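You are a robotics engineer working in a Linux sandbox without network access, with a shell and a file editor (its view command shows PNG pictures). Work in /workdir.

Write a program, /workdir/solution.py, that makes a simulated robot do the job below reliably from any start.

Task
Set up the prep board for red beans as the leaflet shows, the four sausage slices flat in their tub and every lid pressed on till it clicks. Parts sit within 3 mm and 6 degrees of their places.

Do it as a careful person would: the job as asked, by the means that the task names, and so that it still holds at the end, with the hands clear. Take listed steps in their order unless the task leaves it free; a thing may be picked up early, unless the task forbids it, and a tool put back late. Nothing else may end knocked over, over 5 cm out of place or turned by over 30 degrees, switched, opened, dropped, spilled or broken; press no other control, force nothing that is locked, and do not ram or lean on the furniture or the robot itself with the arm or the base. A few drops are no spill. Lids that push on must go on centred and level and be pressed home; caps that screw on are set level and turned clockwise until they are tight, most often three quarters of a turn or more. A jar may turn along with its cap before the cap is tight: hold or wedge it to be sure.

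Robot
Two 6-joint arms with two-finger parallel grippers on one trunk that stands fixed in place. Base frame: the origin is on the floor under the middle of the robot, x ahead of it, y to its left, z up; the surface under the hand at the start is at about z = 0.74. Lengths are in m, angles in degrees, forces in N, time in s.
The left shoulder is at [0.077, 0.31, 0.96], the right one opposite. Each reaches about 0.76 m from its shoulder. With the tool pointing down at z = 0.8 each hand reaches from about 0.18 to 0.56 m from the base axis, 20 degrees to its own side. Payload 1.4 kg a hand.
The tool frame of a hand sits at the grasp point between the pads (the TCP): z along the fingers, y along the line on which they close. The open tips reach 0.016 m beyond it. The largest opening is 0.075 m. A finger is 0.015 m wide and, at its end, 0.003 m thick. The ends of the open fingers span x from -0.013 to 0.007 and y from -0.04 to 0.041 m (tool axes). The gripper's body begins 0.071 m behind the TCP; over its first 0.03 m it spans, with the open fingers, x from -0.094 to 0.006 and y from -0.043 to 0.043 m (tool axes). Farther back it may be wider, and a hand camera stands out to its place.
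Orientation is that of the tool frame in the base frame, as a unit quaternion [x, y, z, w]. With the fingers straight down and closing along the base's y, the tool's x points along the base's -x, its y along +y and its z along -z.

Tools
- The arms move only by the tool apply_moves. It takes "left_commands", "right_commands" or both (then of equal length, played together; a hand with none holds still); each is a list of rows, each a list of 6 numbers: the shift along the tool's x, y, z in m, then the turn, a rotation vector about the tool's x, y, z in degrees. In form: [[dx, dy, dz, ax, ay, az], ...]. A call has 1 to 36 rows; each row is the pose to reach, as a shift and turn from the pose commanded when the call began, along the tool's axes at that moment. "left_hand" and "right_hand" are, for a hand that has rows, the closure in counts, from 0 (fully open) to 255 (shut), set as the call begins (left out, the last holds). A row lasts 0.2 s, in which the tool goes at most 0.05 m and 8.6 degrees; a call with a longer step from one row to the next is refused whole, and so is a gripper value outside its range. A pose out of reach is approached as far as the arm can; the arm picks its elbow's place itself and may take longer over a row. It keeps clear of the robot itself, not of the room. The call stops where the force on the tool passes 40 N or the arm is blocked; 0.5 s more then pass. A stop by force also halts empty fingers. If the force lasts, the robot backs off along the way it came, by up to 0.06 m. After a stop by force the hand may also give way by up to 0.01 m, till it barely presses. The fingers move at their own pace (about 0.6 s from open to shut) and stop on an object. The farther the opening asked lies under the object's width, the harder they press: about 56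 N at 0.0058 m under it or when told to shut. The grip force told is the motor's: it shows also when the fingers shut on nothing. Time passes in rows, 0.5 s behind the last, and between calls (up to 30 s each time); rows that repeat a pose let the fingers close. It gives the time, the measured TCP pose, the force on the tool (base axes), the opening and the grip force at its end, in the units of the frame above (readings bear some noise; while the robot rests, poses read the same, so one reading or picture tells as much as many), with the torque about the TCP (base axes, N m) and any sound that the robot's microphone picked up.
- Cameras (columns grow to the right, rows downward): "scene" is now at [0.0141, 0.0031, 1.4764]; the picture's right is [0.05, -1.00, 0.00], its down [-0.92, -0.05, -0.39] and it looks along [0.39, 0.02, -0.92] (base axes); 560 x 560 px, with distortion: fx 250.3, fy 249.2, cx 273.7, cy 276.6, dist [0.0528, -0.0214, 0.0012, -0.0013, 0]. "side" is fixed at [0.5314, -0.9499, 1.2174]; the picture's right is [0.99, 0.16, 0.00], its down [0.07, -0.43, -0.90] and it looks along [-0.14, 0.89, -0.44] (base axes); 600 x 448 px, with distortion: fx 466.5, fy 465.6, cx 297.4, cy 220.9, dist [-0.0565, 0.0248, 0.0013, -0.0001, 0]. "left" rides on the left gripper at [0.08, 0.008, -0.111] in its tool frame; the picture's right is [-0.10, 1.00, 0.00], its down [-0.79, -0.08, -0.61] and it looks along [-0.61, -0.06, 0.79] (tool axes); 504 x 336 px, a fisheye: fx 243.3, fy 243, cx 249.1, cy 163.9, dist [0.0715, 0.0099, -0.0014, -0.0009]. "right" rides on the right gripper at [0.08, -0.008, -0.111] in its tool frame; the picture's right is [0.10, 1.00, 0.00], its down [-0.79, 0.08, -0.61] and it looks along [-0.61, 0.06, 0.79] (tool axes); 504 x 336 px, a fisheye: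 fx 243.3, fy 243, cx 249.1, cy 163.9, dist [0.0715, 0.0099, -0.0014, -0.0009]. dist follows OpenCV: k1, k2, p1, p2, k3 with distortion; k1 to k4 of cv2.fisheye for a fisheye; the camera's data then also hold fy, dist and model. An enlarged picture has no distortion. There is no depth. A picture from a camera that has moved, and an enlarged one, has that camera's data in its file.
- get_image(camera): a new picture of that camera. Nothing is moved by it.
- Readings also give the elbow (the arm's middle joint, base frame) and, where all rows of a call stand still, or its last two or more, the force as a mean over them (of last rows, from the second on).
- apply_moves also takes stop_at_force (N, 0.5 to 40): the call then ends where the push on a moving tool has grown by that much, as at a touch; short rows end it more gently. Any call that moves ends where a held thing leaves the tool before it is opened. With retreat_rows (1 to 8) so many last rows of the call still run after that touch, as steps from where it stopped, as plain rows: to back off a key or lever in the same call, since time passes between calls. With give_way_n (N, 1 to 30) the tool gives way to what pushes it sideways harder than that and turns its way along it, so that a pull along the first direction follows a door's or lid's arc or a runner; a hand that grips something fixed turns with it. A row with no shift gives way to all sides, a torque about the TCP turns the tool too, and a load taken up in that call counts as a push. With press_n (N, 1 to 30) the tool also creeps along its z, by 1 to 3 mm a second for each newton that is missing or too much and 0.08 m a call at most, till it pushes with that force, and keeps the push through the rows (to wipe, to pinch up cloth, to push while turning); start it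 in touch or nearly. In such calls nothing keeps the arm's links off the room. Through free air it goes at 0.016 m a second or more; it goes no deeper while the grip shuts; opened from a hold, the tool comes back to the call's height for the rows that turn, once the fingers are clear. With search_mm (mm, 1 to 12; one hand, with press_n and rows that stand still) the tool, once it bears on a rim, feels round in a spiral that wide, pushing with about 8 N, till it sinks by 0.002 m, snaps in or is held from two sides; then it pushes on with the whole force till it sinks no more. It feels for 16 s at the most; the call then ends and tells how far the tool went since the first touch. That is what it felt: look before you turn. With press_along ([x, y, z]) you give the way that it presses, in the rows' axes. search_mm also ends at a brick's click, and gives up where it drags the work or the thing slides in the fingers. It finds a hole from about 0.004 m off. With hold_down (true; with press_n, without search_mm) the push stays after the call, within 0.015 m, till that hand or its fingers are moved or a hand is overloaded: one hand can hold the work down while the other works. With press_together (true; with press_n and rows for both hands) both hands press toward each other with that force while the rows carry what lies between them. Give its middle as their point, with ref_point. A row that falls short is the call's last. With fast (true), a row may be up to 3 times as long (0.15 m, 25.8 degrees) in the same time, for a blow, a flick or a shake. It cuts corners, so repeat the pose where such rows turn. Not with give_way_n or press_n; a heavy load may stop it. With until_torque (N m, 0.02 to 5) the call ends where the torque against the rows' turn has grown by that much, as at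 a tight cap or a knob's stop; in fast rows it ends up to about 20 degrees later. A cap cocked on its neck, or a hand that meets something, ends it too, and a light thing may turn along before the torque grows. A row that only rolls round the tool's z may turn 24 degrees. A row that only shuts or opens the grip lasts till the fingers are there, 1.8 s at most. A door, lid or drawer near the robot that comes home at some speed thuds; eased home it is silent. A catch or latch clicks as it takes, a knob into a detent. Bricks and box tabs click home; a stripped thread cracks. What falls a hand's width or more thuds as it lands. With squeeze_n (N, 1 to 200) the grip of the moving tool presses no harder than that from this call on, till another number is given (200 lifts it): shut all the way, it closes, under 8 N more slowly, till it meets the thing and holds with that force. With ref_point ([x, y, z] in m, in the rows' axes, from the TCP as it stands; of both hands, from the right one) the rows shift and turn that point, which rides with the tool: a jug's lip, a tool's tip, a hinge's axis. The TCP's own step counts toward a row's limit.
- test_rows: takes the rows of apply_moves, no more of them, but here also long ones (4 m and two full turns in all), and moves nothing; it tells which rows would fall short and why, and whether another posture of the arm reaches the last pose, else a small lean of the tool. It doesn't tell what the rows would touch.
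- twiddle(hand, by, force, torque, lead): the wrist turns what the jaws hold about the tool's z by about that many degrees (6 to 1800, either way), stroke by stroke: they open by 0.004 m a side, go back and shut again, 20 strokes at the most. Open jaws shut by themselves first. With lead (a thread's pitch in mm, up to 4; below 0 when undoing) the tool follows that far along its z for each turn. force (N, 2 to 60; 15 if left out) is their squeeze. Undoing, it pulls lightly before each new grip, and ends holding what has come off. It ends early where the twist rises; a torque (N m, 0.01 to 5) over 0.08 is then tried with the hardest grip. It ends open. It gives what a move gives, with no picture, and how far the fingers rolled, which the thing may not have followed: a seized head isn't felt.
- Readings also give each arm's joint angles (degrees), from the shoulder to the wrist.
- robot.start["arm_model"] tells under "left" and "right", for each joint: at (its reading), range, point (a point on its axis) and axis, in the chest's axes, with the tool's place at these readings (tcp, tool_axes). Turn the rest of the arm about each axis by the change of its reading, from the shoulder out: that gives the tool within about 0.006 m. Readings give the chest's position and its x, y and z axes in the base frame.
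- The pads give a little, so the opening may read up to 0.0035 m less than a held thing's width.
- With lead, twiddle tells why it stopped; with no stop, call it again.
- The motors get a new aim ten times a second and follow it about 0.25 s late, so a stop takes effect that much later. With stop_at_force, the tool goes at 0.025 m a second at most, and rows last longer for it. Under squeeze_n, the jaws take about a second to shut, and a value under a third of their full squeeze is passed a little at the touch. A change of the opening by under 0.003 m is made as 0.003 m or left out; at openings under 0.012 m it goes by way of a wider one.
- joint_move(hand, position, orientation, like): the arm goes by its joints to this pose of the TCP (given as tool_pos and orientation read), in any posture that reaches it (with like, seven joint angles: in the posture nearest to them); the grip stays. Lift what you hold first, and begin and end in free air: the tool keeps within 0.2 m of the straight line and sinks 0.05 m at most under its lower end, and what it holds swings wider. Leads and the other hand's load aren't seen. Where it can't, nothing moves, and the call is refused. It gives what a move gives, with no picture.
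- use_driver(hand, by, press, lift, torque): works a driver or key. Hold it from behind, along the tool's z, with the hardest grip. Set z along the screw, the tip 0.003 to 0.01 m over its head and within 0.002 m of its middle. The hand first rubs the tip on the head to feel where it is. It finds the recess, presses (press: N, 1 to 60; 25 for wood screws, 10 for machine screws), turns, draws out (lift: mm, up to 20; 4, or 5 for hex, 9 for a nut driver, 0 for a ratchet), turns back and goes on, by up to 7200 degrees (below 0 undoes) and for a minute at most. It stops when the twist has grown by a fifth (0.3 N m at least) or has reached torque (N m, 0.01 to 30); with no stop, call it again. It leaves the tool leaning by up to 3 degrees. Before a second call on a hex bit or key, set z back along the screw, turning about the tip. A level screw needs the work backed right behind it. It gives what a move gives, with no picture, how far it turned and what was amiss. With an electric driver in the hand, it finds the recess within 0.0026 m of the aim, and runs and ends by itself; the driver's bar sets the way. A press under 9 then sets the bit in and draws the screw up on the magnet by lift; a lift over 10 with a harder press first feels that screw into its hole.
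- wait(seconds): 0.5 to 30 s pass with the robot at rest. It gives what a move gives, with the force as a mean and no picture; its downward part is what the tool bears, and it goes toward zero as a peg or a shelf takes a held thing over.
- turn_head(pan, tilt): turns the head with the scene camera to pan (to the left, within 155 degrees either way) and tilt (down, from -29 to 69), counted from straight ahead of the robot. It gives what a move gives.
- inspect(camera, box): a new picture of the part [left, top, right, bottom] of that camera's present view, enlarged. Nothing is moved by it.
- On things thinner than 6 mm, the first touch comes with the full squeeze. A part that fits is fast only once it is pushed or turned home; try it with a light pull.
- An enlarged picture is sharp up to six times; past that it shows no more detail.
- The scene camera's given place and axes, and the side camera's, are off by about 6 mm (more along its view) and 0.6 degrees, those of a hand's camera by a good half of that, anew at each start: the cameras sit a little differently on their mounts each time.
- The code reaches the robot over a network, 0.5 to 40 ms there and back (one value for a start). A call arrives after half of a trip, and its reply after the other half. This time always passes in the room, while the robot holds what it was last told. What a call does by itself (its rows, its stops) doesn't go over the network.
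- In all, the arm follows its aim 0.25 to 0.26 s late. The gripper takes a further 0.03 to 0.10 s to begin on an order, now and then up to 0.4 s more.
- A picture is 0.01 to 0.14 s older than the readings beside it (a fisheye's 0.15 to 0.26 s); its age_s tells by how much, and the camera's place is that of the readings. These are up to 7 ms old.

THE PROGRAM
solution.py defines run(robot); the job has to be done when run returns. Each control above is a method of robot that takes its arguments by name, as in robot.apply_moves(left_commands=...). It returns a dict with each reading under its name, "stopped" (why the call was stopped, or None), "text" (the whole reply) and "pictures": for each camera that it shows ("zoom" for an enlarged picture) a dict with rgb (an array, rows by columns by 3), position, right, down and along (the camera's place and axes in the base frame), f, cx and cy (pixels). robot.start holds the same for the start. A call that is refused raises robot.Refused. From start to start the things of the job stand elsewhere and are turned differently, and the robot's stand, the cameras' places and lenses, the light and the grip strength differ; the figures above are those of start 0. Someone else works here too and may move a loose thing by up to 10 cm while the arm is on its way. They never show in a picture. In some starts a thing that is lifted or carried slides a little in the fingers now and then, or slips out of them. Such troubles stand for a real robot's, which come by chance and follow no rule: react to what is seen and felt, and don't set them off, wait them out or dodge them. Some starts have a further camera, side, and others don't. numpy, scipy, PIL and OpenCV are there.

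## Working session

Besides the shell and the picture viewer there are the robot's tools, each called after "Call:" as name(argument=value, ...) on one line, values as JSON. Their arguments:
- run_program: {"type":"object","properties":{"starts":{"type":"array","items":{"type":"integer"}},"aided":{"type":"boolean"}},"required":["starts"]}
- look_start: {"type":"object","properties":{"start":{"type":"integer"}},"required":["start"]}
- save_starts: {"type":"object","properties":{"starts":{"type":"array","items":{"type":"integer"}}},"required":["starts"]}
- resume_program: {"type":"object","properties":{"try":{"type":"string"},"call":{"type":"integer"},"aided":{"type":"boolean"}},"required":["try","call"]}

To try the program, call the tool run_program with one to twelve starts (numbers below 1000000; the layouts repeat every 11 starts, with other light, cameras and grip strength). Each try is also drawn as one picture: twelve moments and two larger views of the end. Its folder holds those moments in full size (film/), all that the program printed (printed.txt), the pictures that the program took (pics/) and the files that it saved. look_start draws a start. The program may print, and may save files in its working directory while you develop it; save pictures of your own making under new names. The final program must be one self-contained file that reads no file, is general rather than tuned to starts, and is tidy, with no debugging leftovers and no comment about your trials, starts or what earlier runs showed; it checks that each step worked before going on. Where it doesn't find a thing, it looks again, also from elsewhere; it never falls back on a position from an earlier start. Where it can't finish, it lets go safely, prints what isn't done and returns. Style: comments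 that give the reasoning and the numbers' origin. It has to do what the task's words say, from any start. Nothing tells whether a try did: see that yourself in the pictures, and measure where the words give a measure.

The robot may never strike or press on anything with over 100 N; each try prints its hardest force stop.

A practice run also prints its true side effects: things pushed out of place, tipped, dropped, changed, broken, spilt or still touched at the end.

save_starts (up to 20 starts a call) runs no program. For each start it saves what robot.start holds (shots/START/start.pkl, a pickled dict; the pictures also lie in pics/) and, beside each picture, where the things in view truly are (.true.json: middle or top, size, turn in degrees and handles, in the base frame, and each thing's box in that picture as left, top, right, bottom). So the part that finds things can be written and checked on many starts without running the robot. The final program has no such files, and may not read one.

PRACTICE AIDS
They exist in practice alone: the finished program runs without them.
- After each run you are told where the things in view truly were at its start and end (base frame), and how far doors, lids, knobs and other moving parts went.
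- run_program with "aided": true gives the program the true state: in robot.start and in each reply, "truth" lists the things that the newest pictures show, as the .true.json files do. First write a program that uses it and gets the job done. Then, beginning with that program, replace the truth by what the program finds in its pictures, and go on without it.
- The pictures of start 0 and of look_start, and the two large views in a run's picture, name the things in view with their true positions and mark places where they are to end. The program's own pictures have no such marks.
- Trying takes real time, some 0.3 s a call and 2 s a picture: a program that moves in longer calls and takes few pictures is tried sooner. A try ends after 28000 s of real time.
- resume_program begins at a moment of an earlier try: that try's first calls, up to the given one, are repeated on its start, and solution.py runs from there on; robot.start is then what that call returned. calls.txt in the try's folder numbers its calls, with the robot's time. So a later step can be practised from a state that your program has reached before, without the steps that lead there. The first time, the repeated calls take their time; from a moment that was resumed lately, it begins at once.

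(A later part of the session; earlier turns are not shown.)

```bash
cd /workdir/dev; cat x22.py; cat h13.py; python h13.py 059; cat ../src/s6_hand.py
```

```text
# only the red tub and the slices; records where each slice is before its release and after; ends by raising
LIMIT[:]=[260,900]
DR=[]
def _tr(j):
    t=[t for t in TRUTH if t['name']=='sausage tub']
    if not t: return None,[]
    c=np.array(t[0]['centre'])
    S=[(np.array(s['centre'])-c,s.get('tilt')) for s in TRUTH if s['name']=='thick sausage slice' and norm(np.array(s['centre'])[:2]-c[:2])<.012]
    return c,sorted(S,key=lambda a:a[0][2])
_lg=Job.let_go
def let_go(j,st):
    h=st.hand; p=h.held
    if p.kind=='slice' and st.for_good:
        tub=j.scene.tubs[-1]
        v=h.picture(tub.top,100); c,S=_tr(j)
        tool=h.pose
        DR.append(dict(level=len([q for q in j.scene.placed if q.kind=='slice'])+1,heading=st.heading,tilt=st.hold.tilt,side=h.side,bite=st.hold.bite,est=(tool@h.in_hand).world(UP*.006)-tub.top,true=S[-1] if S else None,w=h.opening,in_hand=(h.in_hand.p,h.in_hand.R),tool=(tool.p-tub.top,tool.R),n=N[0],rgb=v.rgb))
        _lg(j,st)
        DR[-1]['after']=h.pose.p-tool.p; DR[-1]['w2']=h.opening
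    else: _lg(j,st)
Job.let_go=let_go
def _vec(view,tub,count):
    offsets = table_grid(0.00025, 0, *[(-0.006, 0.0061)] * 2).reshape(-1, 3)
    offsets, radial = offsets[norm(offsets) < SLICE_PLAY + 0.0006], ring(48)[0]
    rims = tub.pose.p + UP * (TUB_FLOOR + count * SLICE_PITCH) + offsets[:, None] + radial * SLICE_FACE
    face, skin = (view.sample(view.tones, view.project(rims + radial * out))[..., 0] for out in (-0.0005, 0.0005))
    share = np.clip((face - skin) / 0.8, 0, 1).mean(1)
    best = (share > share.max() - 0.05) & (norm(offsets - offsets[share.argmax()]) < 0.0012)
    return offsets[best].mean(0)
def _ss2(sc,n,v):
    if DR and n==DR[-1]['level']:
        DR[-1]['seen']=_vec(v,sc.tubs[-1],n); DR[-1]['landed']=_tr(None)[1]; DR[-1]['tub']=sc.tubs[-1].pose.p-sc.board.seat(sc.tubs[-1])
    pickle.dump(DR,open('drops.pkl','wb'))
wrapm(Scene,'see_stack',_ss2)
_run=run
def run(robot):
    Job.tidy_up=lambda j,f=Job.tidy_up:(j.mends.update({l:MOST_MENDS for l in j.scene.lids+j.scene.jars+j.scene.tubs[:3]}),f(j))[1]
    def pending(j,f=Job.pending):
        for p in j.scene.tubs[:3]+j.scene.lids+j.scene.jars: j.moves[p]=MOST_MOVES
        r=f(j)
        if not r: raise SystemExit('slices over')
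        return r
    Job.pending=pending
    _run(robot)
    raise SystemExit('over')
import pickle,glob,sys,numpy as np,math
np.set_printoptions(precision=1,suppress=True,linewidth=200,floatmode='fixed')
rows=[]
for d in sorted(sum((glob.glob(f'/workdir/runs/{a}*') for a in sys.argv[1:] if a!='-q'),[])):
    for r in pickle.load(open(d+'/drops.pkl','rb')):
        c,s=math.cos(r['heading']),math.sin(r['heading']); M=np.array([[c,s,0],[-s,c,0],[0,0,1]])*1e3
        if r['true'] is None: continue
        est,tr=M@r['est'],M@(r['true'][0]-[0,0,.03])
        if 'seen' not in r: print('no peek',d[-8:],r['level'],est,tr); continue
        seen=M@r['seen']; land=M@r['landed'][-1][0]
        rows.append(np.r_[est[:2],(tr-est)[:2],(seen-est)[:2],(seen-tr)[:2],seen[:2],land[:2],r['tilt']*57.3,r['level'],r['true'][1] or 0])
        if '-q' not in sys.argv: print(d[-11:],r['level'],r['side'][0],'tilt',round(r['tilt']*57.3),'bite',round(r['bite']*1e3),'w',r['w'],'est',est,'true',tr,'lean',r['true'][1],'seen',seen[:2],'|%.1f|'%np.hypot(*seen[:2]),'land',land[:2],'hand',(M@r['after'])[:2],r.get('note',''))
R=np.array(rows)
np.set_printoptions(precision=2)
for i,n in enumerate(('est','true-est','seen-est','seen-true','seen','land')): print(n,'mean',R[:,2*i:2*i+2].mean(0),'std',R[:,2*i:2*i+2].std(0))
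print('n',len(R),'rms',np.sqrt((R[:,8:10]**2).sum(1).mean()),'sorted',np.sort(np.hypot(R[:,8],R[:,9]))[::-1][:10])
059_start79 1 r tilt 10 bite 1 w 0.0372 est [ 0.1 -0.5 10.2] true [-0.6 -0.8 11.0] lean 0 seen [-0.6 -0.3] |0.6| land [-0.6 -0.8] hand [-1.3  0.3] 
059_start79 2 r tilt 0 bite 0 w 0.0358 est [-0.1 -0.3  4.5] true [-1.4 -0.1  6.0] lean 0 seen [-1.0  0.5] |1.2| land [-1.4 -0.1] hand [-1.0  0.6] 
059_start79 3 r tilt 38 bite 2 w 0.0355 est [-0.3 -0.2  5.3] true [-0.5  0.9  5.0] lean 0 seen [-1.5  2.3] |2.7| land [-2.4  2.1] hand [0.2 0.5] 
059_start79 4 r tilt 24 bite 1 w 0.0358 est [ 0.1 -0.7  6.3] true [-0.6  0.8  7.0] lean 0 seen [0.2 1.2] |1.2| land [-0.6  0.8] hand [0.6 0.3] 
059_start80 1 r tilt 49 bite 2 w 0.0334 est [1.0 0.0 4.7] true [0.0 0.0 4.0] lean 0 seen [0.4 0.5] |0.7| land [0.0 0.0] hand [ 0.4 -0.2] 
059_start80 2 r tilt 38 bite 2 w 0.0366 est [-0.3 -0.5  4.4] true [0.0 0.0 4.0] lean 1 seen [-1.0  0.3] |1.1| land [-1.4 -0.1] hand [1.3 0.1] 
059_start80 3 r tilt 38 bite 2 w 0.0355 est [-0.7  0.5  6.7] true [ 0.8 -0.6  6.0] lean 0 seen [ 2.8 -4.3] |5.1| land [ 2.5 -4.7] hand [ 2.0 -0.2] 
059_start80 4 r tilt 38 bite 2 w 0.0368 est [-0.3  0.2  4.7] true [-0.8  0.6  4.0] lean 1 seen [0.3 0.8] |0.8| land [-0.1  1.4] hand [ 0.4 -0.0] 
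059_start81 1 r tilt 38 bite 2 w 0.0359 est [-0.7  0.5  7.0] true [-1.7  1.0  7.0] lean 1 seen [-1.6  0.4] |1.6| land [-1.7  1.0] hand [ 0.5 -0.3] 
059_start81 2 l tilt 34 bite 2 w 0.0344 est [-0.2  0.0  6.1] true [0.0 0.0 6.0] lean 0 seen [1.5 0.5] |1.5| land [0.9 0.3] hand [0.7 0.8] 
059_start81 3 r tilt 38 bite 2 w 0.0355 est [ 1.2 -0.4  6.1] true [ 0.9 -0.5  6.0] lean 0 seen [ 1.1 -1.0] |1.5| land [ 0.9 -0.5] hand [ 0.1 -0.8] 
059_start81 4 r tilt 38 bite 2 w 0.037 est [0.1 0.2 4.6] true [-0.9  0.5  5.0] lean 0 seen [-0.8  0.2] |0.8| land [-0.9  0.5] hand [0.4 0.2] 
059_start82 1 l tilt 10 bite 1 w 0.0356 est [0.5 0.0 5.0] true [0.0 0.0 6.0] lean 0 seen [-0.5  0.5] |0.7| land [0.0 0.0] hand [-1.2  0.2] 
059_start82 2 l tilt 18 bite 1 w 0.0359 est [0.5 0.4 4.4] true [ 0.5 -0.9  5.0] lean 1 seen [-1.1 -0.5] |1.2| land [-0.9 -0.5] hand [ 0.1 -0.8] 
059_start82 3 l tilt 10 bite 1 w 0.0356 est [-0.1 -0.2  3.6] true [0.0 0.0 4.0] lean 0 seen [-1.5 -0.3] |1.6| land [-1.7 -1.0] hand [1.3 0.4] 
059_start82 4 l tilt 10 bite 1 w 0.0356 est [ 0.0 -0.1  6.3] true [0.0 0.0 7.0] lean 0 seen [-1.2  0.7] |1.4| land [-1.4  0.4] hand [-1.0  0.3] 
059_start83 1 r tilt 18 bite 1 w 0.036 est [-0.3  0.4  6.3] true [0.2 1.0 7.0] lean 0 seen [-0.9  0.9] |1.3| land [-0.8  1.2] hand [ 0.9 -0.1] 
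059_start83 2 r tilt 18 bite 1 w 0.0362 est [0.2 0.3 7.9] true [0.2 1.0 8.0] lean 0 seen [0.4 0.4] |0.5| land [1.2 0.8] hand [-0.0 -0.2] 
059_start83 3 r tilt 0 bite 0 w 0.0365 est [0.2 0.5 6.7] true [0.3 0.9 6.0] lean 1 seen [-0.6  2.3] |2.4| land [-0.3  2.2] hand [-0.3  0.1] 
059_start83 4 r tilt 18 bite 1 w 0.0362 est [-0.2  0.3  7.3] true [0.0 0.0 8.0] lean 0 seen [-0.4 -0.5] |0.7| land [0.0 0.0] hand [ 0.9 -0.2] 
059_start84 1 r tilt 18 bite 1 w 0.0348 est [-0.5  0.1  6.3] true [-1.4  0.1  6.0] lean 0 seen [-1.1 -0.3] |1.2| land [-1.4  0.1] hand [ 0.2 -0.2] 
059_start84 2 r tilt 0 bite 0 w 0.0371 est [-0.3 -0.2  6.3] true [0.0 0.0 8.0] lean 0 seen [-3.1  0.2] |3.1| land [-2.8  0.2] hand [-0.5 -0.0] 
059_start84 3 r tilt 0 bite 0 w 0.0357 est [-0.3 -0.3  7.9] true [0.0 0.0 9.0] lean 0 seen [-0.4 -0.0] |0.5| land [0.0 0.0] hand [-0.1  0.0] 
059_start84 4 r tilt 0 bite 0 w 0.0365 est [-0.2  0.5  3.8] true [0.0 0.0 5.0] lean 0 seen [-0.2 -0.2] |0.3| land [0.0 0.0] hand [-0.1 -0.7] 
059_start85 1 r tilt 18 bite 1 w 0.0352 est [0.4 0.5 5.7] true [0.0 0.0 6.0] lean 0 seen [-0.5  0.3] |0.6| land [-0.6  0.8] hand [-0.5 -1.2] 
059_start85 2 l tilt 46 bite 2 w 0.0355 est [ 0.5  0.4 10.0] true [ 2.8 -1.0  9.0] lean 0 seen [ 2.6 -0.2] |2.6| land [ 2.8 -1.0] hand [ 0.7 -0.3] 
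059_start85 3 r tilt 0 bite 0 w 0.0365 est [-0.8 -0.2  9.1] true [-0.9 -0.3  9.0] lean 0 seen [-1.2 -0.7] |1.3| land [-0.9 -0.3] hand [-0.7  0.3] 
059_start85 4 r tilt 10 bite 1 w 0.0358 est [0.7 0.2 8.7] true [0.8 0.6 9.0] lean 1 seen [1.1 0.8] |1.3| land [0.8 0.6] hand [-0.1 -0.2] 
059_start86 1 r tilt 10 bite 1 w 0.0354 est [ 0.5 -0.0  7.8] true [1.2 0.8 8.0] lean 0 seen [0.1 0.1] |0.1| land [1.2 0.8] hand [0.5 0.2] 
059_start86 2 r tilt 10 bite 1 w 0.036 est [0.6 0.5 7.1] true [1.3 1.8 7.0] lean 0 seen [-0.4  1.8] |1.9| land [0.3 2.0] hand [-0.4  0.4] 
059_start86 3 r tilt 42 bite 2 w 0.036 est [-0.1  0.2  7.6] true [0.2 1.0 8.0] lean 0 seen [-0.8  0.8] |1.1| land [0.2 1.0] hand [0.4 0.7] 
059_start86 4 r tilt 10 bite 1 w 0.0371 est [0.3 0.0 8.6] true [2.1 0.6 9.0] lean 0 seen [0.9 0.2] |0.9| land [1.2 0.8] hand [ 0.6 -0.0] 
059_start87 1 r tilt 29 bite 1 w 0.0337 est [-0.4 -0.1  6.5] true [0.0 0.0 7.0] lean 0 seen [-0.4 -0.0] |0.5| land [0.0 0.0] hand [0.7 0.3] 
059_start87 2 r tilt 29 bite 1 w 0.0356 est [-0.3 -0.2  6.3] true [-0.5 -0.9  7.0] lean 0 seen [-0.3 -1.0] |1.1| land [-0.5 -0.9] hand [ 0.5 -0.2] 
059_start87 3 r tilt 29 bite 1 w 0.0337 est [ 0.3 -0.3  3.4] true [-1.4 -0.4  4.0] lean 1 seen [1.2 0.6] |1.4| land [1.4 0.4] hand [-0.2  0.3] 
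059_start87 4 r tilt 29 bite 1 w 0.0356 est [-0.4  0.3  6.7] true [-0.5 -0.9  6.0] lean 0 seen [-0.6 -0.7] |0.9| land [-0.5 -0.9] hand [0.1 0.2] 
059_start88 1 l tilt 29 bite 1 w 0.0351 est [-0.4 -0.5  4.8] true [-0.4 -1.4  5.0] lean 1 seen [-0.1 -0.5] |0.5| land [-0.4 -1.4] hand [2.9 0.3] 
059_start88 2 r tilt 29 bite 1 w 0.0346 est [0.1 0.3 3.1] true [0.5 0.9 3.0] lean 1 seen [-0.3  1.4] |1.5| land [-0.4  1.4] hand [0.7 0.6] 
059_start88 3 l tilt 29 bite 1 w 0.0365 est [-0.2 -0.6  5.3] true [-0.9 -0.5  4.0] lean 1 seen [-1.5 -0.4] |1.5| land [-0.9 -0.5] hand [0.3 0.4] 
059_start88 4 r tilt 42 bite 2 w 0.0356 est [-0.3  0.3 10.4] true [ 0.5  0.9 10.0] lean 0 seen [0.3 1.0] |1.1| land [0.5 0.9] hand [ 0.3 -0.4] 
059_start89 1 l tilt 38 bite 2 w 0.0352 est [-0.1  0.3  6.5] true [0.0 0.0 7.0] lean 0 seen [-0.2  0.0] |0.2| land [0.0 0.0] hand [0.8 0.5] 
059_start89 2 r tilt 38 bite 2 w 0.0357 est [-0.8  0.2  6.7] true [-0.9  0.5  6.0] lean 0 seen [-0.8  0.8] |1.1| land [-0.4  1.4] hand [ 0.4 -0.3] 
059_start89 3 l tilt 46 bite 2 w 0.0365 est [ 0.2 -0.5  8.7] true [-0.5  0.9  8.0] lean 0 seen [-2.7  1.5] |3.1| land [-2.7  0.7] hand [0.7 0.3] 
059_start89 4 l tilt 38 bite 2 w 0.0357 est [-0.4  0.1  6.8] true [-0.5  0.9  7.0] lean 0 seen [-0.6  1.1] |1.3| land [-0.5  0.9] hand [1.2 0.3] 
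est mean [-0.02  0.04] std [0.44 0.34]
true-est mean [-0.03  0.13] std [0.75 0.67]
seen-est mean [-0.33  0.21] std [1.08 1.10]
seen-true mean [-0.30  0.09] std [1.02 0.76]
seen mean [-0.35  0.25] std [1.13 1.04]
land mean [-0.28  0.22] std [1.17 1.13]
n 44 rms 1.5937862701814984 sorted [5.10 3.10 3.10 2.73 2.59 2.43 1.86 1.61 1.58 1.55]
# ---------------------------------------------------------------------------
# Driving an arm
# ---------------------------------------------------------------------------

# Steps per row of 0.2 s; apply_moves allows 0.05 m and 8.6 degrees.
BRISK, GENTLE, CREEP = 0.035, 0.01, 0.003
ROW_TURN = 7 * DEG
# Joints that turn fast trail unevenly, so that the hand dips by centimetres. Near the
# table they keep to a pace at which it dips by 5 mm at most: heights, and turns per row.
JOINT_PACE = (0.92, 1.05), (2.5 * DEG, 7 * DEG)
MOST_ROWS = 36


class Trouble(Exception):
    """A step has not gone as planned."""


class Hand:
    """One arm with its gripper and camera. All poses given to it are true ones."""

    def __init__(self, robot, side):
        self.robot, self.side = robot, side
        self.calibration = Calibration(side)
        self.mount, self.mount_doubt = camera_mount(side), spread(0.003, 0.35 * DEG)
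        self.held, self.in_hand, self.suspected = None, None, None
        self.held_width, self.clicks = 0.0, 0
        self.read(robot.start)
        self.command = self.reading

    def read(self, reply):
        side = self.side
        self.reply = reply
        self.reading = Pose(reply[f'{side}_tool_pos'], Rotation.from_quat(reply[f'{side}_orientation']).as_matrix())
        self.opening = reply[f'{side}_width']
        self.force = np.array(reply.get(f'{side}_mean force', reply[f'{side}_contact_force']))
        self.clicks += any(word in str(reply.get('heard')) for word in ('snap', 'click'))

    @property
    def pose(self):
        return self.calibration.true_pose(self.reading)

    @property
    def load(self):
        """Points on what the hand holds, in the tool frame."""
        if not self.held:
            return np.zeros((0, 3))
        return Part(self.held.kind, self.held.colour, self.in_hand).hull()

    @property
    def business_end(self):
        """The held part's foot, or else the fingertips, in the tool frame."""
        return self.in_hand.p if self.held else np.array([0, 0, TIP])

    def command_for(self, pose, push=(0, 0, 0)):
        """The command that brings the tool to a pose, where it pushes with the force push.

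        The joints yield, the wrist's above all, so that a deeper aim alone would also push
        sideways. Each joint is aimed off by just what it will yield to that force."""
        q = self.calibration.confine(self.calibration.joints_for(pose))
        frames = arm_frames(self.side, q)
        tip = frames[-1].world(self.business_end)
        levers = np.array([np.cross(frame.R[:, axis], tip - frame.p) for frame, axis in zip(frames, JOINT_AXES)])
        return arm_frames(self.side, self.calibration.confine(q + levers @ push / JOINT_STIFFNESS))[-1]

    def send(self, commands, opening=None, pace=BRISK, rest=2, lag=math.inf, **options):
        """Goes through commanded poses in straight lines, at most pace a row, and stays for rest rows.

        With stop_at_force it returns whether it touched something. Any other stop is
        trouble, and so is ending over lag short of the command."""
        poses = [self.command]
        for end in commands:
            start = poses[-1]
            step = start.step_to(end)
            bend = np.abs(solve_arm(self.side, end) - solve_arm(self.side, start))[1:4].max()
            count = math.ceil(max(norm(step[:3]) / pace, norm(step[3:]) / ROW_TURN, 1e-9,
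                                  bend / np.interp(min(start.p[2], end.p[2]), *JOINT_PACE)))
            poses += [start.toward(end, (i + 1) / count) for i in range(count)]
        poses = poses[1:] + poses[-1:] * rest
        if opening is not None:
            options[f'{self.side}_hand'] = int(round(255 * (1 - opening / FULL_OPENING)))
        for first in range(0, len(poses), MOST_ROWS):
            batch = poses[first:first + MOST_ROWS]
            steps = [self.command.inverse() @ pose for pose in batch]
            rows = [[*step.p, *np.degrees(rotvec(step.R))] for step in steps]
            self.read(self.robot.apply_moves(**{f'{self.side}_commands': rows}, **options))
            reason = self.reply['stopped']
            if reason:
                # The reply tells where a stop has left the robot's command.
                way = [a.toward(b, share) for a, b in zip([self.command] + batch, batch)
                       for share in np.linspace(0, 1, 21)]
                self.command = self.reading if 'the measured one' in reason else min(way, key=self.distance)
                if 'as much as was asked' in reason:
                    return True
                raise self.stall(reason.split(';')[0])
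            self.command = batch[-1]
            if self.distance(self.command) > lag:
                # A row out of reach is the call's last, and the reply doesn't tell which it was.
                self.command = self.reading
                raise self.stall('falls short')
        return False

    def stall(self, what):
        """The trouble of a stop. Near the end of the elbow's or the wrist's range, that is cut shorter."""
        q, (low, high) = solve_arm(self.side, self.reading), self.calibration.ranges()
        spare = min(q[2] - low[2], high[3] - q[3])
        if spare < 8 * DEG:
            self.calibration.caution = min(self.calibration.caution + max(0.0, spare) + 4 * DEG, 12 * DEG)
        return Trouble(f'the {self.side} hand {what}')

    def distance(self, command):
        return norm(command.step_to(self.reading) * (1, 1, 1, 0.1, 0.1, 0.1))

    def follow(self, poses, pace=BRISK, **options):
        return self.send([self.command_for(pose) for pose in poses], pace=pace, lag=0.022, **options)

    def realign(self):
        """Corrects the command on record, in free air; returns whether it was wrong.

        Stops may leave the robot's command shifted and turned from it, and the next long
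        move would go astray. Weight and friction alone make up to 6 mm and 1.3 degrees."""
        step = self.command.step_to(self.reading)
        wrong = norm(step[:3]) > 0.009 or norm(step[3:]) > 1.5 * DEG
        if wrong:
            self.command = self.reading
        return wrong

    def arrive(self, route, opening):
        """Follows a route through free air, and waits till the camera can take a sharp picture."""
        self.realign()
        # A picture is up to 0.26 s old, so the soft wrist has to be at rest well before it.
        self.follow(route, rest=5, opening=opening)
        if self.realign():
            self.follow(route[-1:], rest=5)

    def settle(self, pose, tolerance, pace=GENTLE, **options):
        """Goes to a pose close by, or till it meets something; returns how far above the pose it ends.

        Friction and weight hold the arm a little off its command. Rows count from that
        command, so shifting it on record leads all later ones on. An ever smaller part
        of the miss will do; with all of it, the sticking joints would hunt."""
        miss = pose.world(self.business_end) - self.pose.world(self.business_end)
        for share in (0.6, 0.5, 0.3, 0.3, 0):
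            touched = self.follow([pose], pace, **options)
            before, miss = miss, pose.world(self.business_end) - self.pose.world(self.business_end)
            if touched:
                # Friction alone can feel like a touch, but then the hand gets farther next time.
                if norm(miss) < 0.0045 or norm(miss - before) < 0.002:
                    break
            elif norm(miss * (1, 1, 0.5)) < tolerance:
                break
            else:
                self.command = self.command.shifted(-share * np.clip(miss, -0.005, 0.005))
        return -miss[2]

    def lower(self, pose, force):
        """Lowers the held part till it stands; returns how far above pose that is."""
        return self.settle(pose.shifted(-0.0015 * UP), math.inf, CREEP, stop_at_force=force) - 0.0015

    def press(self, touch, most):
        """Pushes straight down ever harder from the pose touch, till a click is heard or the force is most."""
        free, clicks = self.force, self.clicks
        push, felt, way = np.zeros(3), np.zeros(3), [self.command_for(touch)]
        for _ in range(14):
            push -= np.r_[np.clip(-0.5 * felt[:2], -2, 2), min(5.0, most + 1 - felt[2])]
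            way.append(self.command_for(touch, push))
            self.send(way[-1:], pace=0.005, rest=3)
            felt = self.force - free
            slid = norm(self.pose.world(self.business_end) - touch.world(self.business_end)) > 0.018
            if slid or self.clicks > clicks or max(felt[2], self.force[2] - 3) > most:
                break
        self.send(way[::-1])

    def stroke(self, poses, force):
        """Rests the fingertips on something with this force and draws it along through the poses."""
        self.send([self.command_for(poses[0], -force * UP)], pace=CREEP)
        self.send([self.command_for(pose, -force * UP) for pose in poses[1:]], pace=0.004)
        self.send([self.command_for(poses[-1].shifted(UP * 0.005))], pace=0.005)

    def carrying(self, stance, spot):
        """The tool pose at which the held part rests on a spot as the stance has it, however it has slid."""
        axes = stance.tool(spot).R @ self.in_hand.R
        axes = swing(axes[:, 2], rot_z(stance.heading) @ stance.hold.axis) @ axes
        return self.held.posed(spot, axes) @ self.in_hand.inverse()

    def grip(self, opening, rows=4, **options):
        """Moves the fingers and waits till they stand still, since they may begin late."""
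        self.send([], opening, rest=rows, **options)
        for _ in range(4):
            before = self.opening
            if abs(before - opening) < 0.003:
                return
            self.send([])
            if abs(self.opening - before) < 0.0008:
                return

    def close_on(self, part, width):
        """Shuts the fingers on a part; returns whether they hold something of about this width."""
        # A slice dents from about 7 N on, and the first touch passes the squeeze that is asked for.
        with contextlib.suppress(Trouble):
            # Pushed over from one finger to the other, a part may seem to leave them.
            self.grip(0, 7, squeeze_n=2 if part.kind == 'slice' else 15)
        if self.reply['stopped']:
            self.grip(0, 7)
        # The pads centre it and square it up.
        pose = self.pose.inverse() @ part.pose
        axis = pose.R[:, 2]
        square = unit(axis * ((0, 1, 0) if abs(axis[1]) > 0.7 else (1, 0, 1)))
        self.in_hand = Pose((pose.p + axis * part.height / 2) * (1, 0, 1) - square * part.height / 2,
                            swing(axis, square) @ pose.R)
        self.held_width = self.opening
        if width - (0.012 if part.kind == 'slice' and width > part.height else 0.005) < self.opening < width + 0.005:
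            self.held = part
        return self.held is part

    def has_lost_hold(self):
        return abs(self.opening - self.held_width) > 0.008

    def picture(self, point=None, half=140):
        """The whole picture, or an enlarged one of half pixels round a point."""
        if point is None:
            picture = self.robot.get_image(camera=self.side)['pictures'][self.side]
        else:
            lens = View(self.robot.start['pictures'][self.side], self.pose @ self.mount)
            middle = np.clip(lens.project(point), half, lens.size - half)
            box = [int(v) for v in np.r_[middle - half, middle + half]]
            picture = self.robot.inspect(camera=self.side, box=box)['pictures']['zoom']
        return View(picture)

    def see_fingers(self, view):
        """Refines the camera's place on the hand from the open fingers in a view."""
        view.pose = self.mount
        reach = 0.004 + 20 * math.sqrt(self.mount_doubt[0, 0])
        fit = Fit(view, {Fingers(self.opening): FIXED}, [], self.mount_doubt, reach)
        if fit.overall > 0.6:
            self.mount, self.mount_doubt = view.pose, fit.doubt[view] + spread(0.0002, 0)
        return fit.overall > 0.6

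    def place_view(self, view, scene, point, boldness):
        """Fits the view's camera and the things in it to each other, and learns from that.

        Returns the fit, or None if the things aren't there as expected, or would put
        the camera over boldness standard deviations from where it should be."""
        view.pose, doubt = self.calibration.expect(self.reading, self.mount)
        tool = view.pose @ self.mount.inverse()
        hide_gripper(view, tool, self.opening, 0.012 + 4 * math.sqrt(self.mount_doubt[0, 0]))
        if self.held:
            self.held.pose = tool @ self.in_hand
            view.hide(self.held.hull(0.002), 0)
        # So near, the hand's own shadow and the insides of things upset the expected contrasts.
        view.leniency = 0.4
        scene.anchor()
        others = [thing for thing in scene.things if thing is not self.held]
        things = [thing for thing in others if thing.kind != 'leaflet']
        before = [thing.pose for thing in things]
        # The angle by which the outlines may be off, for the camera's doubt and 3 mm of the things'.
        shift_doubt = np.trace(doubt[:3, :3]) + 0.003 ** 2
        blur = math.sqrt(np.trace(doubt[3:, 3:]) + shift_doubt / norm(point - view.pose.p) ** 2)
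        fit = Fit(view, {thing: thing.doubt for thing in things}, others, doubt, min(2 * blur, 12 * DEG))
        shift = self.calibration.expected.step_to(view.pose)
        plausible = shift @ np.linalg.solve(doubt, shift) < boldness ** 2
        good = fit.overall > 0.45 and fit.points_on_edge >= 25 and plausible
        for thing, pose in zip(things, before):
            # From over 0.3 m off, the head has seen it better.
            if not good or fit.support[thing] < 0.4 or fit.seen[thing] < 0.2 or norm(pose.p - view.pose.p) > 0.3:
                thing.pose = pose
        if not good:
            return None
        self.calibration.learn(self.reading, self.mount, view.pose, fit.doubt[view])
        return fit

    def see_held(self, view, scene):
        """Finds how the held part sits in the fingers; returns how much of its outline agrees.

        That is known to 2 mm, or else the part has slid. Edges behind it can
        feign a slide, so one is only suspected till a second view shows the same."""
        part, tool = self.held, view.pose @ self.mount.inverse()
        view.usable[:] = 1
        hide_gripper(view, tool, self.opening, 0.012)
        # Level along the pads, across them, and down.
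        axes = np.kron(np.eye(2), swing(tool.R[:, 2], -UP) @ tool.R)

        def attempt(slides, turn, reach):
            # The flat pads keep it centred and square; it can slide, and turn about their line.
            part.pose = tool @ self.in_hand
            doubt = spread(slides, (0.4 * DEG, turn, 0.4 * DEG))
            fit = Fit(view, {part: axes @ doubt @ axes.T}, scene.things, FIXED, reach)
            return fit.support[part], tool.inverse() @ part.pose

        def is_plain(slid):
            # A slide along the line of sight changes only its size, which is too easily feigned.
            before, after = (pose.world(UP * part.height / 2) for pose in (self.in_hand, slid))
            shift, sight = after - before, unit(before - self.mount.p)
            turn = norm(self.in_hand.step_to(slid)[3:])
            return abs(shift @ sight) < 2 * norm(np.cross(shift, sight)) or turn > 12 * DEG

        # Little of a slice shows between the fingers, so it is trusted to sit about as it was taken.
        slides = (0.0008, 0.0002, 0.0015) if part.kind == 'slice' else (0.0018, 0.001, 0.0018)
        support, in_hand = attempt(slides, 0.8 * DEG, 0)
        earlier, self.suspected = self.suspected, None
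        if support < 0.7:
            fits = attempt((0.004, 0.001, 0.004), 5 * DEG, 2 * DEG), attempt((0.008, 0.001, 0.008), 12 * DEG, 5 * DEG)
            better, slid = max(fits, key=lambda pair: pair[0] * is_plain(pair[1]))
            if better > max(0.55, support + 0.15) and is_plain(slid):
                if earlier and (np.abs(earlier.step_to(slid)) < np.repeat((0.002, 3 * DEG), 3)).all():
                    support, in_hand = better, slid
                else:
                    self.suspected = slid
        if support > 0.35 and not self.suspected:
            self.in_hand = in_hand
        part.pose = tool @ self.in_hand
        return support
```

```bash
cd /workdir; grep -n -E "SLICE|TUB_|LEAVING|TIP\b" src/s[1-5]*.py | head -50; cat dev/hooks.py | head -80
```

```text
src/s2_vision.py:142:TUB_BORE, TUB_FLOOR = 0.0243, 0.004
src/s2_vision.py:144:SLICE_FACE, SLICE_PITCH = 0.0178, 0.0126
src/s2_vision.py:145:SLICE_PLAY = TUB_BORE - SHAPES['slice'][0]
src/s2_vision.py:277:                parts.append(Edges(radial * TUB_BORE + UP * self.height, tangent, radial,
src/s2_vision.py:374:            in_mouth = (norm(exits[:, :2]) < TUB_BORE - 0.0005) & (exits[:, 2] > other.height / 2)
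src/s3_arm.py:19:TIP = 0.016  # the fingertips reach that far beyond the TCP
src/s3_arm.py:70:    ((0.007, 0.003, TIP), (-0.008, 0.003, TIP), (-0.05, 0.012, -0.024),
src/s4_find.py:273:    offsets, radial = offsets[norm(offsets) < SLICE_PLAY + 0.0006], ring(48)[0]
src/s4_find.py:274:    rims = tub.pose.p + UP * (TUB_FLOOR + count * SLICE_PITCH) + offsets[:, None] + radial * SLICE_FACE
src/s4_find.py:358:        stack = TUB_FLOOR
src/s4_find.py:366:                stack, play = stack + SLICE_PITCH, 0.003
src/s5_plan.py:143:TAKING, LEAVING = 0.018, 0.009
src/s5_plan.py:167:        tip = (0.0014 + 0.0056 * np.clip(self.tilt / (20 * DEG), -1, 1), 0, TIP)
src/s5_plan.py:192:        return Pose(pose.world(UP * self.along) - axes @ (0, 0, TIP - self.PASS), axes)
src/s5_plan.py:352:    puts = stances(hands, part, scene.goal(part), Room(scene, [part, scene.host(part)]), LEAVING)
src/s5_plan.py:491:        tip = self.axes @ (0, lower * (self.OPENING / 2 + 0.003), TIP)
import pickle,time as _time
np.set_printoptions(precision=4,suppress=True,linewidth=200)
MM=np.array([1e3,1e3,1e3,1/DEG,1/DEG,1/DEG])
LOG=open('log.txt','w'); REC=[]; N=[0]; VIEWS=[]
_print=print; LIMIT=[1100,1800]; T0=_time.time()
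def log(*a): _print(f'[{N[0]}]',*a,file=LOG,flush=True)
def r1(v,k=1): return np.round(np.asarray(v,float),k).tolist()
class Spy:
    def __init__(s,robot): s._r=robot; s.start=robot.start; s.Refused=robot.Refused
    def __getattr__(s,n):
        f=getattr(s._r,n)
        def g(**k):
            if N[0]>LIMIT[0] or _time.time()-T0>LIMIT[1]: log('LIMIT'); raise SystemExit('limit')
            r=f(**k); N[0]+=1
            if 'truth' in r and r['truth']: TRUTH[:]=r['truth']; track(r['truth'])
            if r.get('heard') and n!='apply_moves': log('HEARD',n,r['heard'])
            return r
        return g
TRUTH=[]; KNOWN=[]; JOB=[None]
def track(T):
    # logs true moves of things that no hand holds
    for t in T:
        c=np.array(t['centre']); same=[k for k in KNOWN if k['name']==t['name']]
        k=min(same,key=lambda k:norm(np.array(k['centre'])-c)) if same else None
        if k is None or norm(np.array(k['centre'])-c)>.003 or abs((k.get('tilt') or 0)-(t.get('tilt') or 0))>8:
            j=JOB[0]; held=j and j.out and j.out.held
            if held and norm(j.out.pose.p-c)<.05:
                continue
            if N[0]>12: log('   TRUE new place',t['name'],t['centre'],'tilt',t.get('tilt'),'nearest old',k and k['centre'])
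            if k is not None and t['name'] not in('tub lid','thick sausage slice'): KNOWN.remove(k)
            KNOWN.append(t)
def save(view,things,others,name,scale=1.5):
    im=cv2.resize(view.rgb,None,fx=scale,fy=scale,interpolation=cv2.INTER_CUBIC)[...,::-1].copy()
    tr=Trace(view,things,others); f,c,v=tr.measure(2.0)
    for u,ff,cc,vv in zip(tr.pixels,f,c,v):
        if vv: cv2.circle(im,tuple((((u+.5)*scale-.5)*8).astype(int)),8,(255,255,0) if cc>.2 and abs(ff)<1.2 else (255,0,255),-1,shift=3)
    cv2.putText(im,name,(5,20),0,.7,(0,0,255),2); cv2.imwrite(name+'.jpg',im)
def wrapm(cls,name,after=None,before=None):
    f=getattr(cls,name)
    def g(self,*a,**k):
        if before: before(self,*a,**k)
        r=f(self,*a,**k)
        if after: after(self,r,*a,**k)
        return r
    setattr(cls,name,g)
def _send(h,r,commands,opening=None,*a,**k):
    rp=h.reply; extra=[l for l in rp['text'].split('\n') if l.split(':')[0].strip() not in rp and 'truth' not in l[:12] and not l.startswith(('head','stopped'))]
    log(f"  {h.side[0]} send n={len(commands)} t={rp['time']} {k or ''} op={opening} z={h.pose.p[2]:.4f} err={r1((commands[-1] if commands else h.command).step_to(h.reading)*MM)} F={r1(h.force)} w={h.opening} g={rp[h.side+'_grip_force']}",'TOUCH' if r else '',*[e[:200] for e in extra],*[f'{k}={rp[k]}' for k in rp if 'sound' in k or 'heard' in k])
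    if commands: REC.append((N[0],h.side,commands[-1].p,commands[-1].R,h.reading.p,h.reading.R,h.force,rp[h.side+'_ft_torque'],rp[h.side+'_joint angles'],r))
wrapm(Hand,'send',_send)
def _pv(h,f,view,scene,point,bold):
    log('  view',None if f is None else (round(float(f.overall),2),f.points_on_edge),'corr',r1(h.calibration.expected.step_to(view.pose)*MM),'' if f is None else {str(t):round(float(f.support[t]),2) for t in f.things if f.seen[t]>.4 and (f.support[t]<.5 or norm(t.pose.p-point)<.045)})
    for t in scene.parts:
        if t is not h.held and norm(t.middle-point)<.02: log('   target',t,true_err(t,scene))
    if not h.held: save(view,[t for t in scene.things if t.kind!='leaflet'],scene.things,f'v{N[0]:04d}')
wrapm(Hand,'place_view',_pv)
def _sh0(h,view,scene): h._ih=h.in_hand
def _sh(h,r,view,scene):
    log('  held',h.held,round(float(r),2),'SUSPECT '+str(r1(h._ih.step_to(h.suspected)*MM)) if h.suspected else '','change',r1(h._ih.step_to(h.in_hand)*MM),'lean',round(h.held.pose.lean/DEG,1),'foot',h.held.pose.p,true_err(h.held,scene))
    save(view,[t for t in scene.things if t.kind!='leaflet'],scene.things,f'v{N[0]:04d}')
wrapm(Hand,'see_held',_sh,_sh0)
wrapm(Hand,'see_fingers',lambda h,r,v:log('  fingers',r,r1(camera_mount(h.side).step_to(h.mount)*MM)))
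def desc(st): return f"{st.hold.part} {type(st.hold).__name__} {st.hand.side} tilt {round(st.hold.tilt/DEG)} bite {st.hold.bite*1e3:.0f} rel {round(wrap(st.heading-bearing(st.hand.side,st.spot)[0])/DEG)} at {st.spot} r={bearing(st.hand.side,st.spot)[1]:.3f} cost {st.cost:.1f}"
for _n in ('take','set_down','seat','fill_in','put_on','press_home'):
    if hasattr(Job,_n): wrapm(Job,_n,None,lambda j,st,*a,_n=_n,**k:log(_n.upper(),*a,desc(st) if isinstance(st,Stance) else st))
wrapm(Job,'draw_in',None,lambda j,d:log('DRAW_IN',d.part,d.part.pose.p,d.hand.side,d.pull,'hooked',d.hooked,'tilt',round(math.acos(-d.axes[2,2])/DEG),'r',round(bearing(d.hand.side,d.part.pose.p)[1],3)))
wrapm(Job,'examine',lambda j,r,p:log('  examined',p,desc(r[0]),'support',round(float(r[1]),2),'lean',round(p.pose.lean/DEG),true_err(p,j.scene)))
wrapm(Hand,'stroke',None,lambda h,p,f:log('  STROKE',f))
wrapm(Job,'seek',None,lambda j,p:log('SEEK',p))
wrapm(Hand,'lower',lambda h,r,*a:log('  lower',h.held,'left',r1(r*1e3)))
wrapm(Scene,'forget',None,lambda sc,p:p.pose and log('FORGET',p,p.pose.p,p in sc.placed))
def _rv(sc,view):
    pickle.dump(dict(n=N[0],png=cv2.imencode('.png',view.rgb)[1],usable=cv2.imencode('.png',view.usable.astype(np.uint8))[1],focal=view.focal,centre=view.centre,pose=(view.pose.p,view.pose.R),parts=[None if p.pose is None else (p.pose.p,p.pose.R,p.doubt) for p in sc.all_parts],placed=[sc.all_parts.index(p) for p in sc.placed],board=(sc.board.pose.p,sc.board.pose.R,sc.board.doubt),leaflet=sc.leaflet and (sc.leaflet.pose.p,sc.leaflet.pose.R),wall=sc.wall,truth=list(KNOWN)),open(f'head{N[0]:04d}.pkl','wb'))
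wrapm(Scene,'review',lambda sc,r,v:r and log('  REVIEW doubts',[str(p) for p in r]),_rv)
def lab(j,p):
    c=true_of(p,j.scene); m=p.label_middles()
    if not c: return ''
    return f"label known={p.label_known} n={len(m)} err={wrap(direction(p.pose.R@m.mean(0))-direction(j.scene.board.pose.R[:,0])+direction(TB[0].R[:,0])-(c[1]['yaw']-90)*DEG)/DEG:.1f}"
wrapm(Job,'find_label',lambda j,r,p:log('FIND_LABEL',p,r,lab(j,p)))
wrapm(Job,'let_go',None,lambda j,st:st.hand.held.kind=='jar' and log('  letting go',lab(j,st.hand.held),'heading',round(st.heading/DEG)))
```

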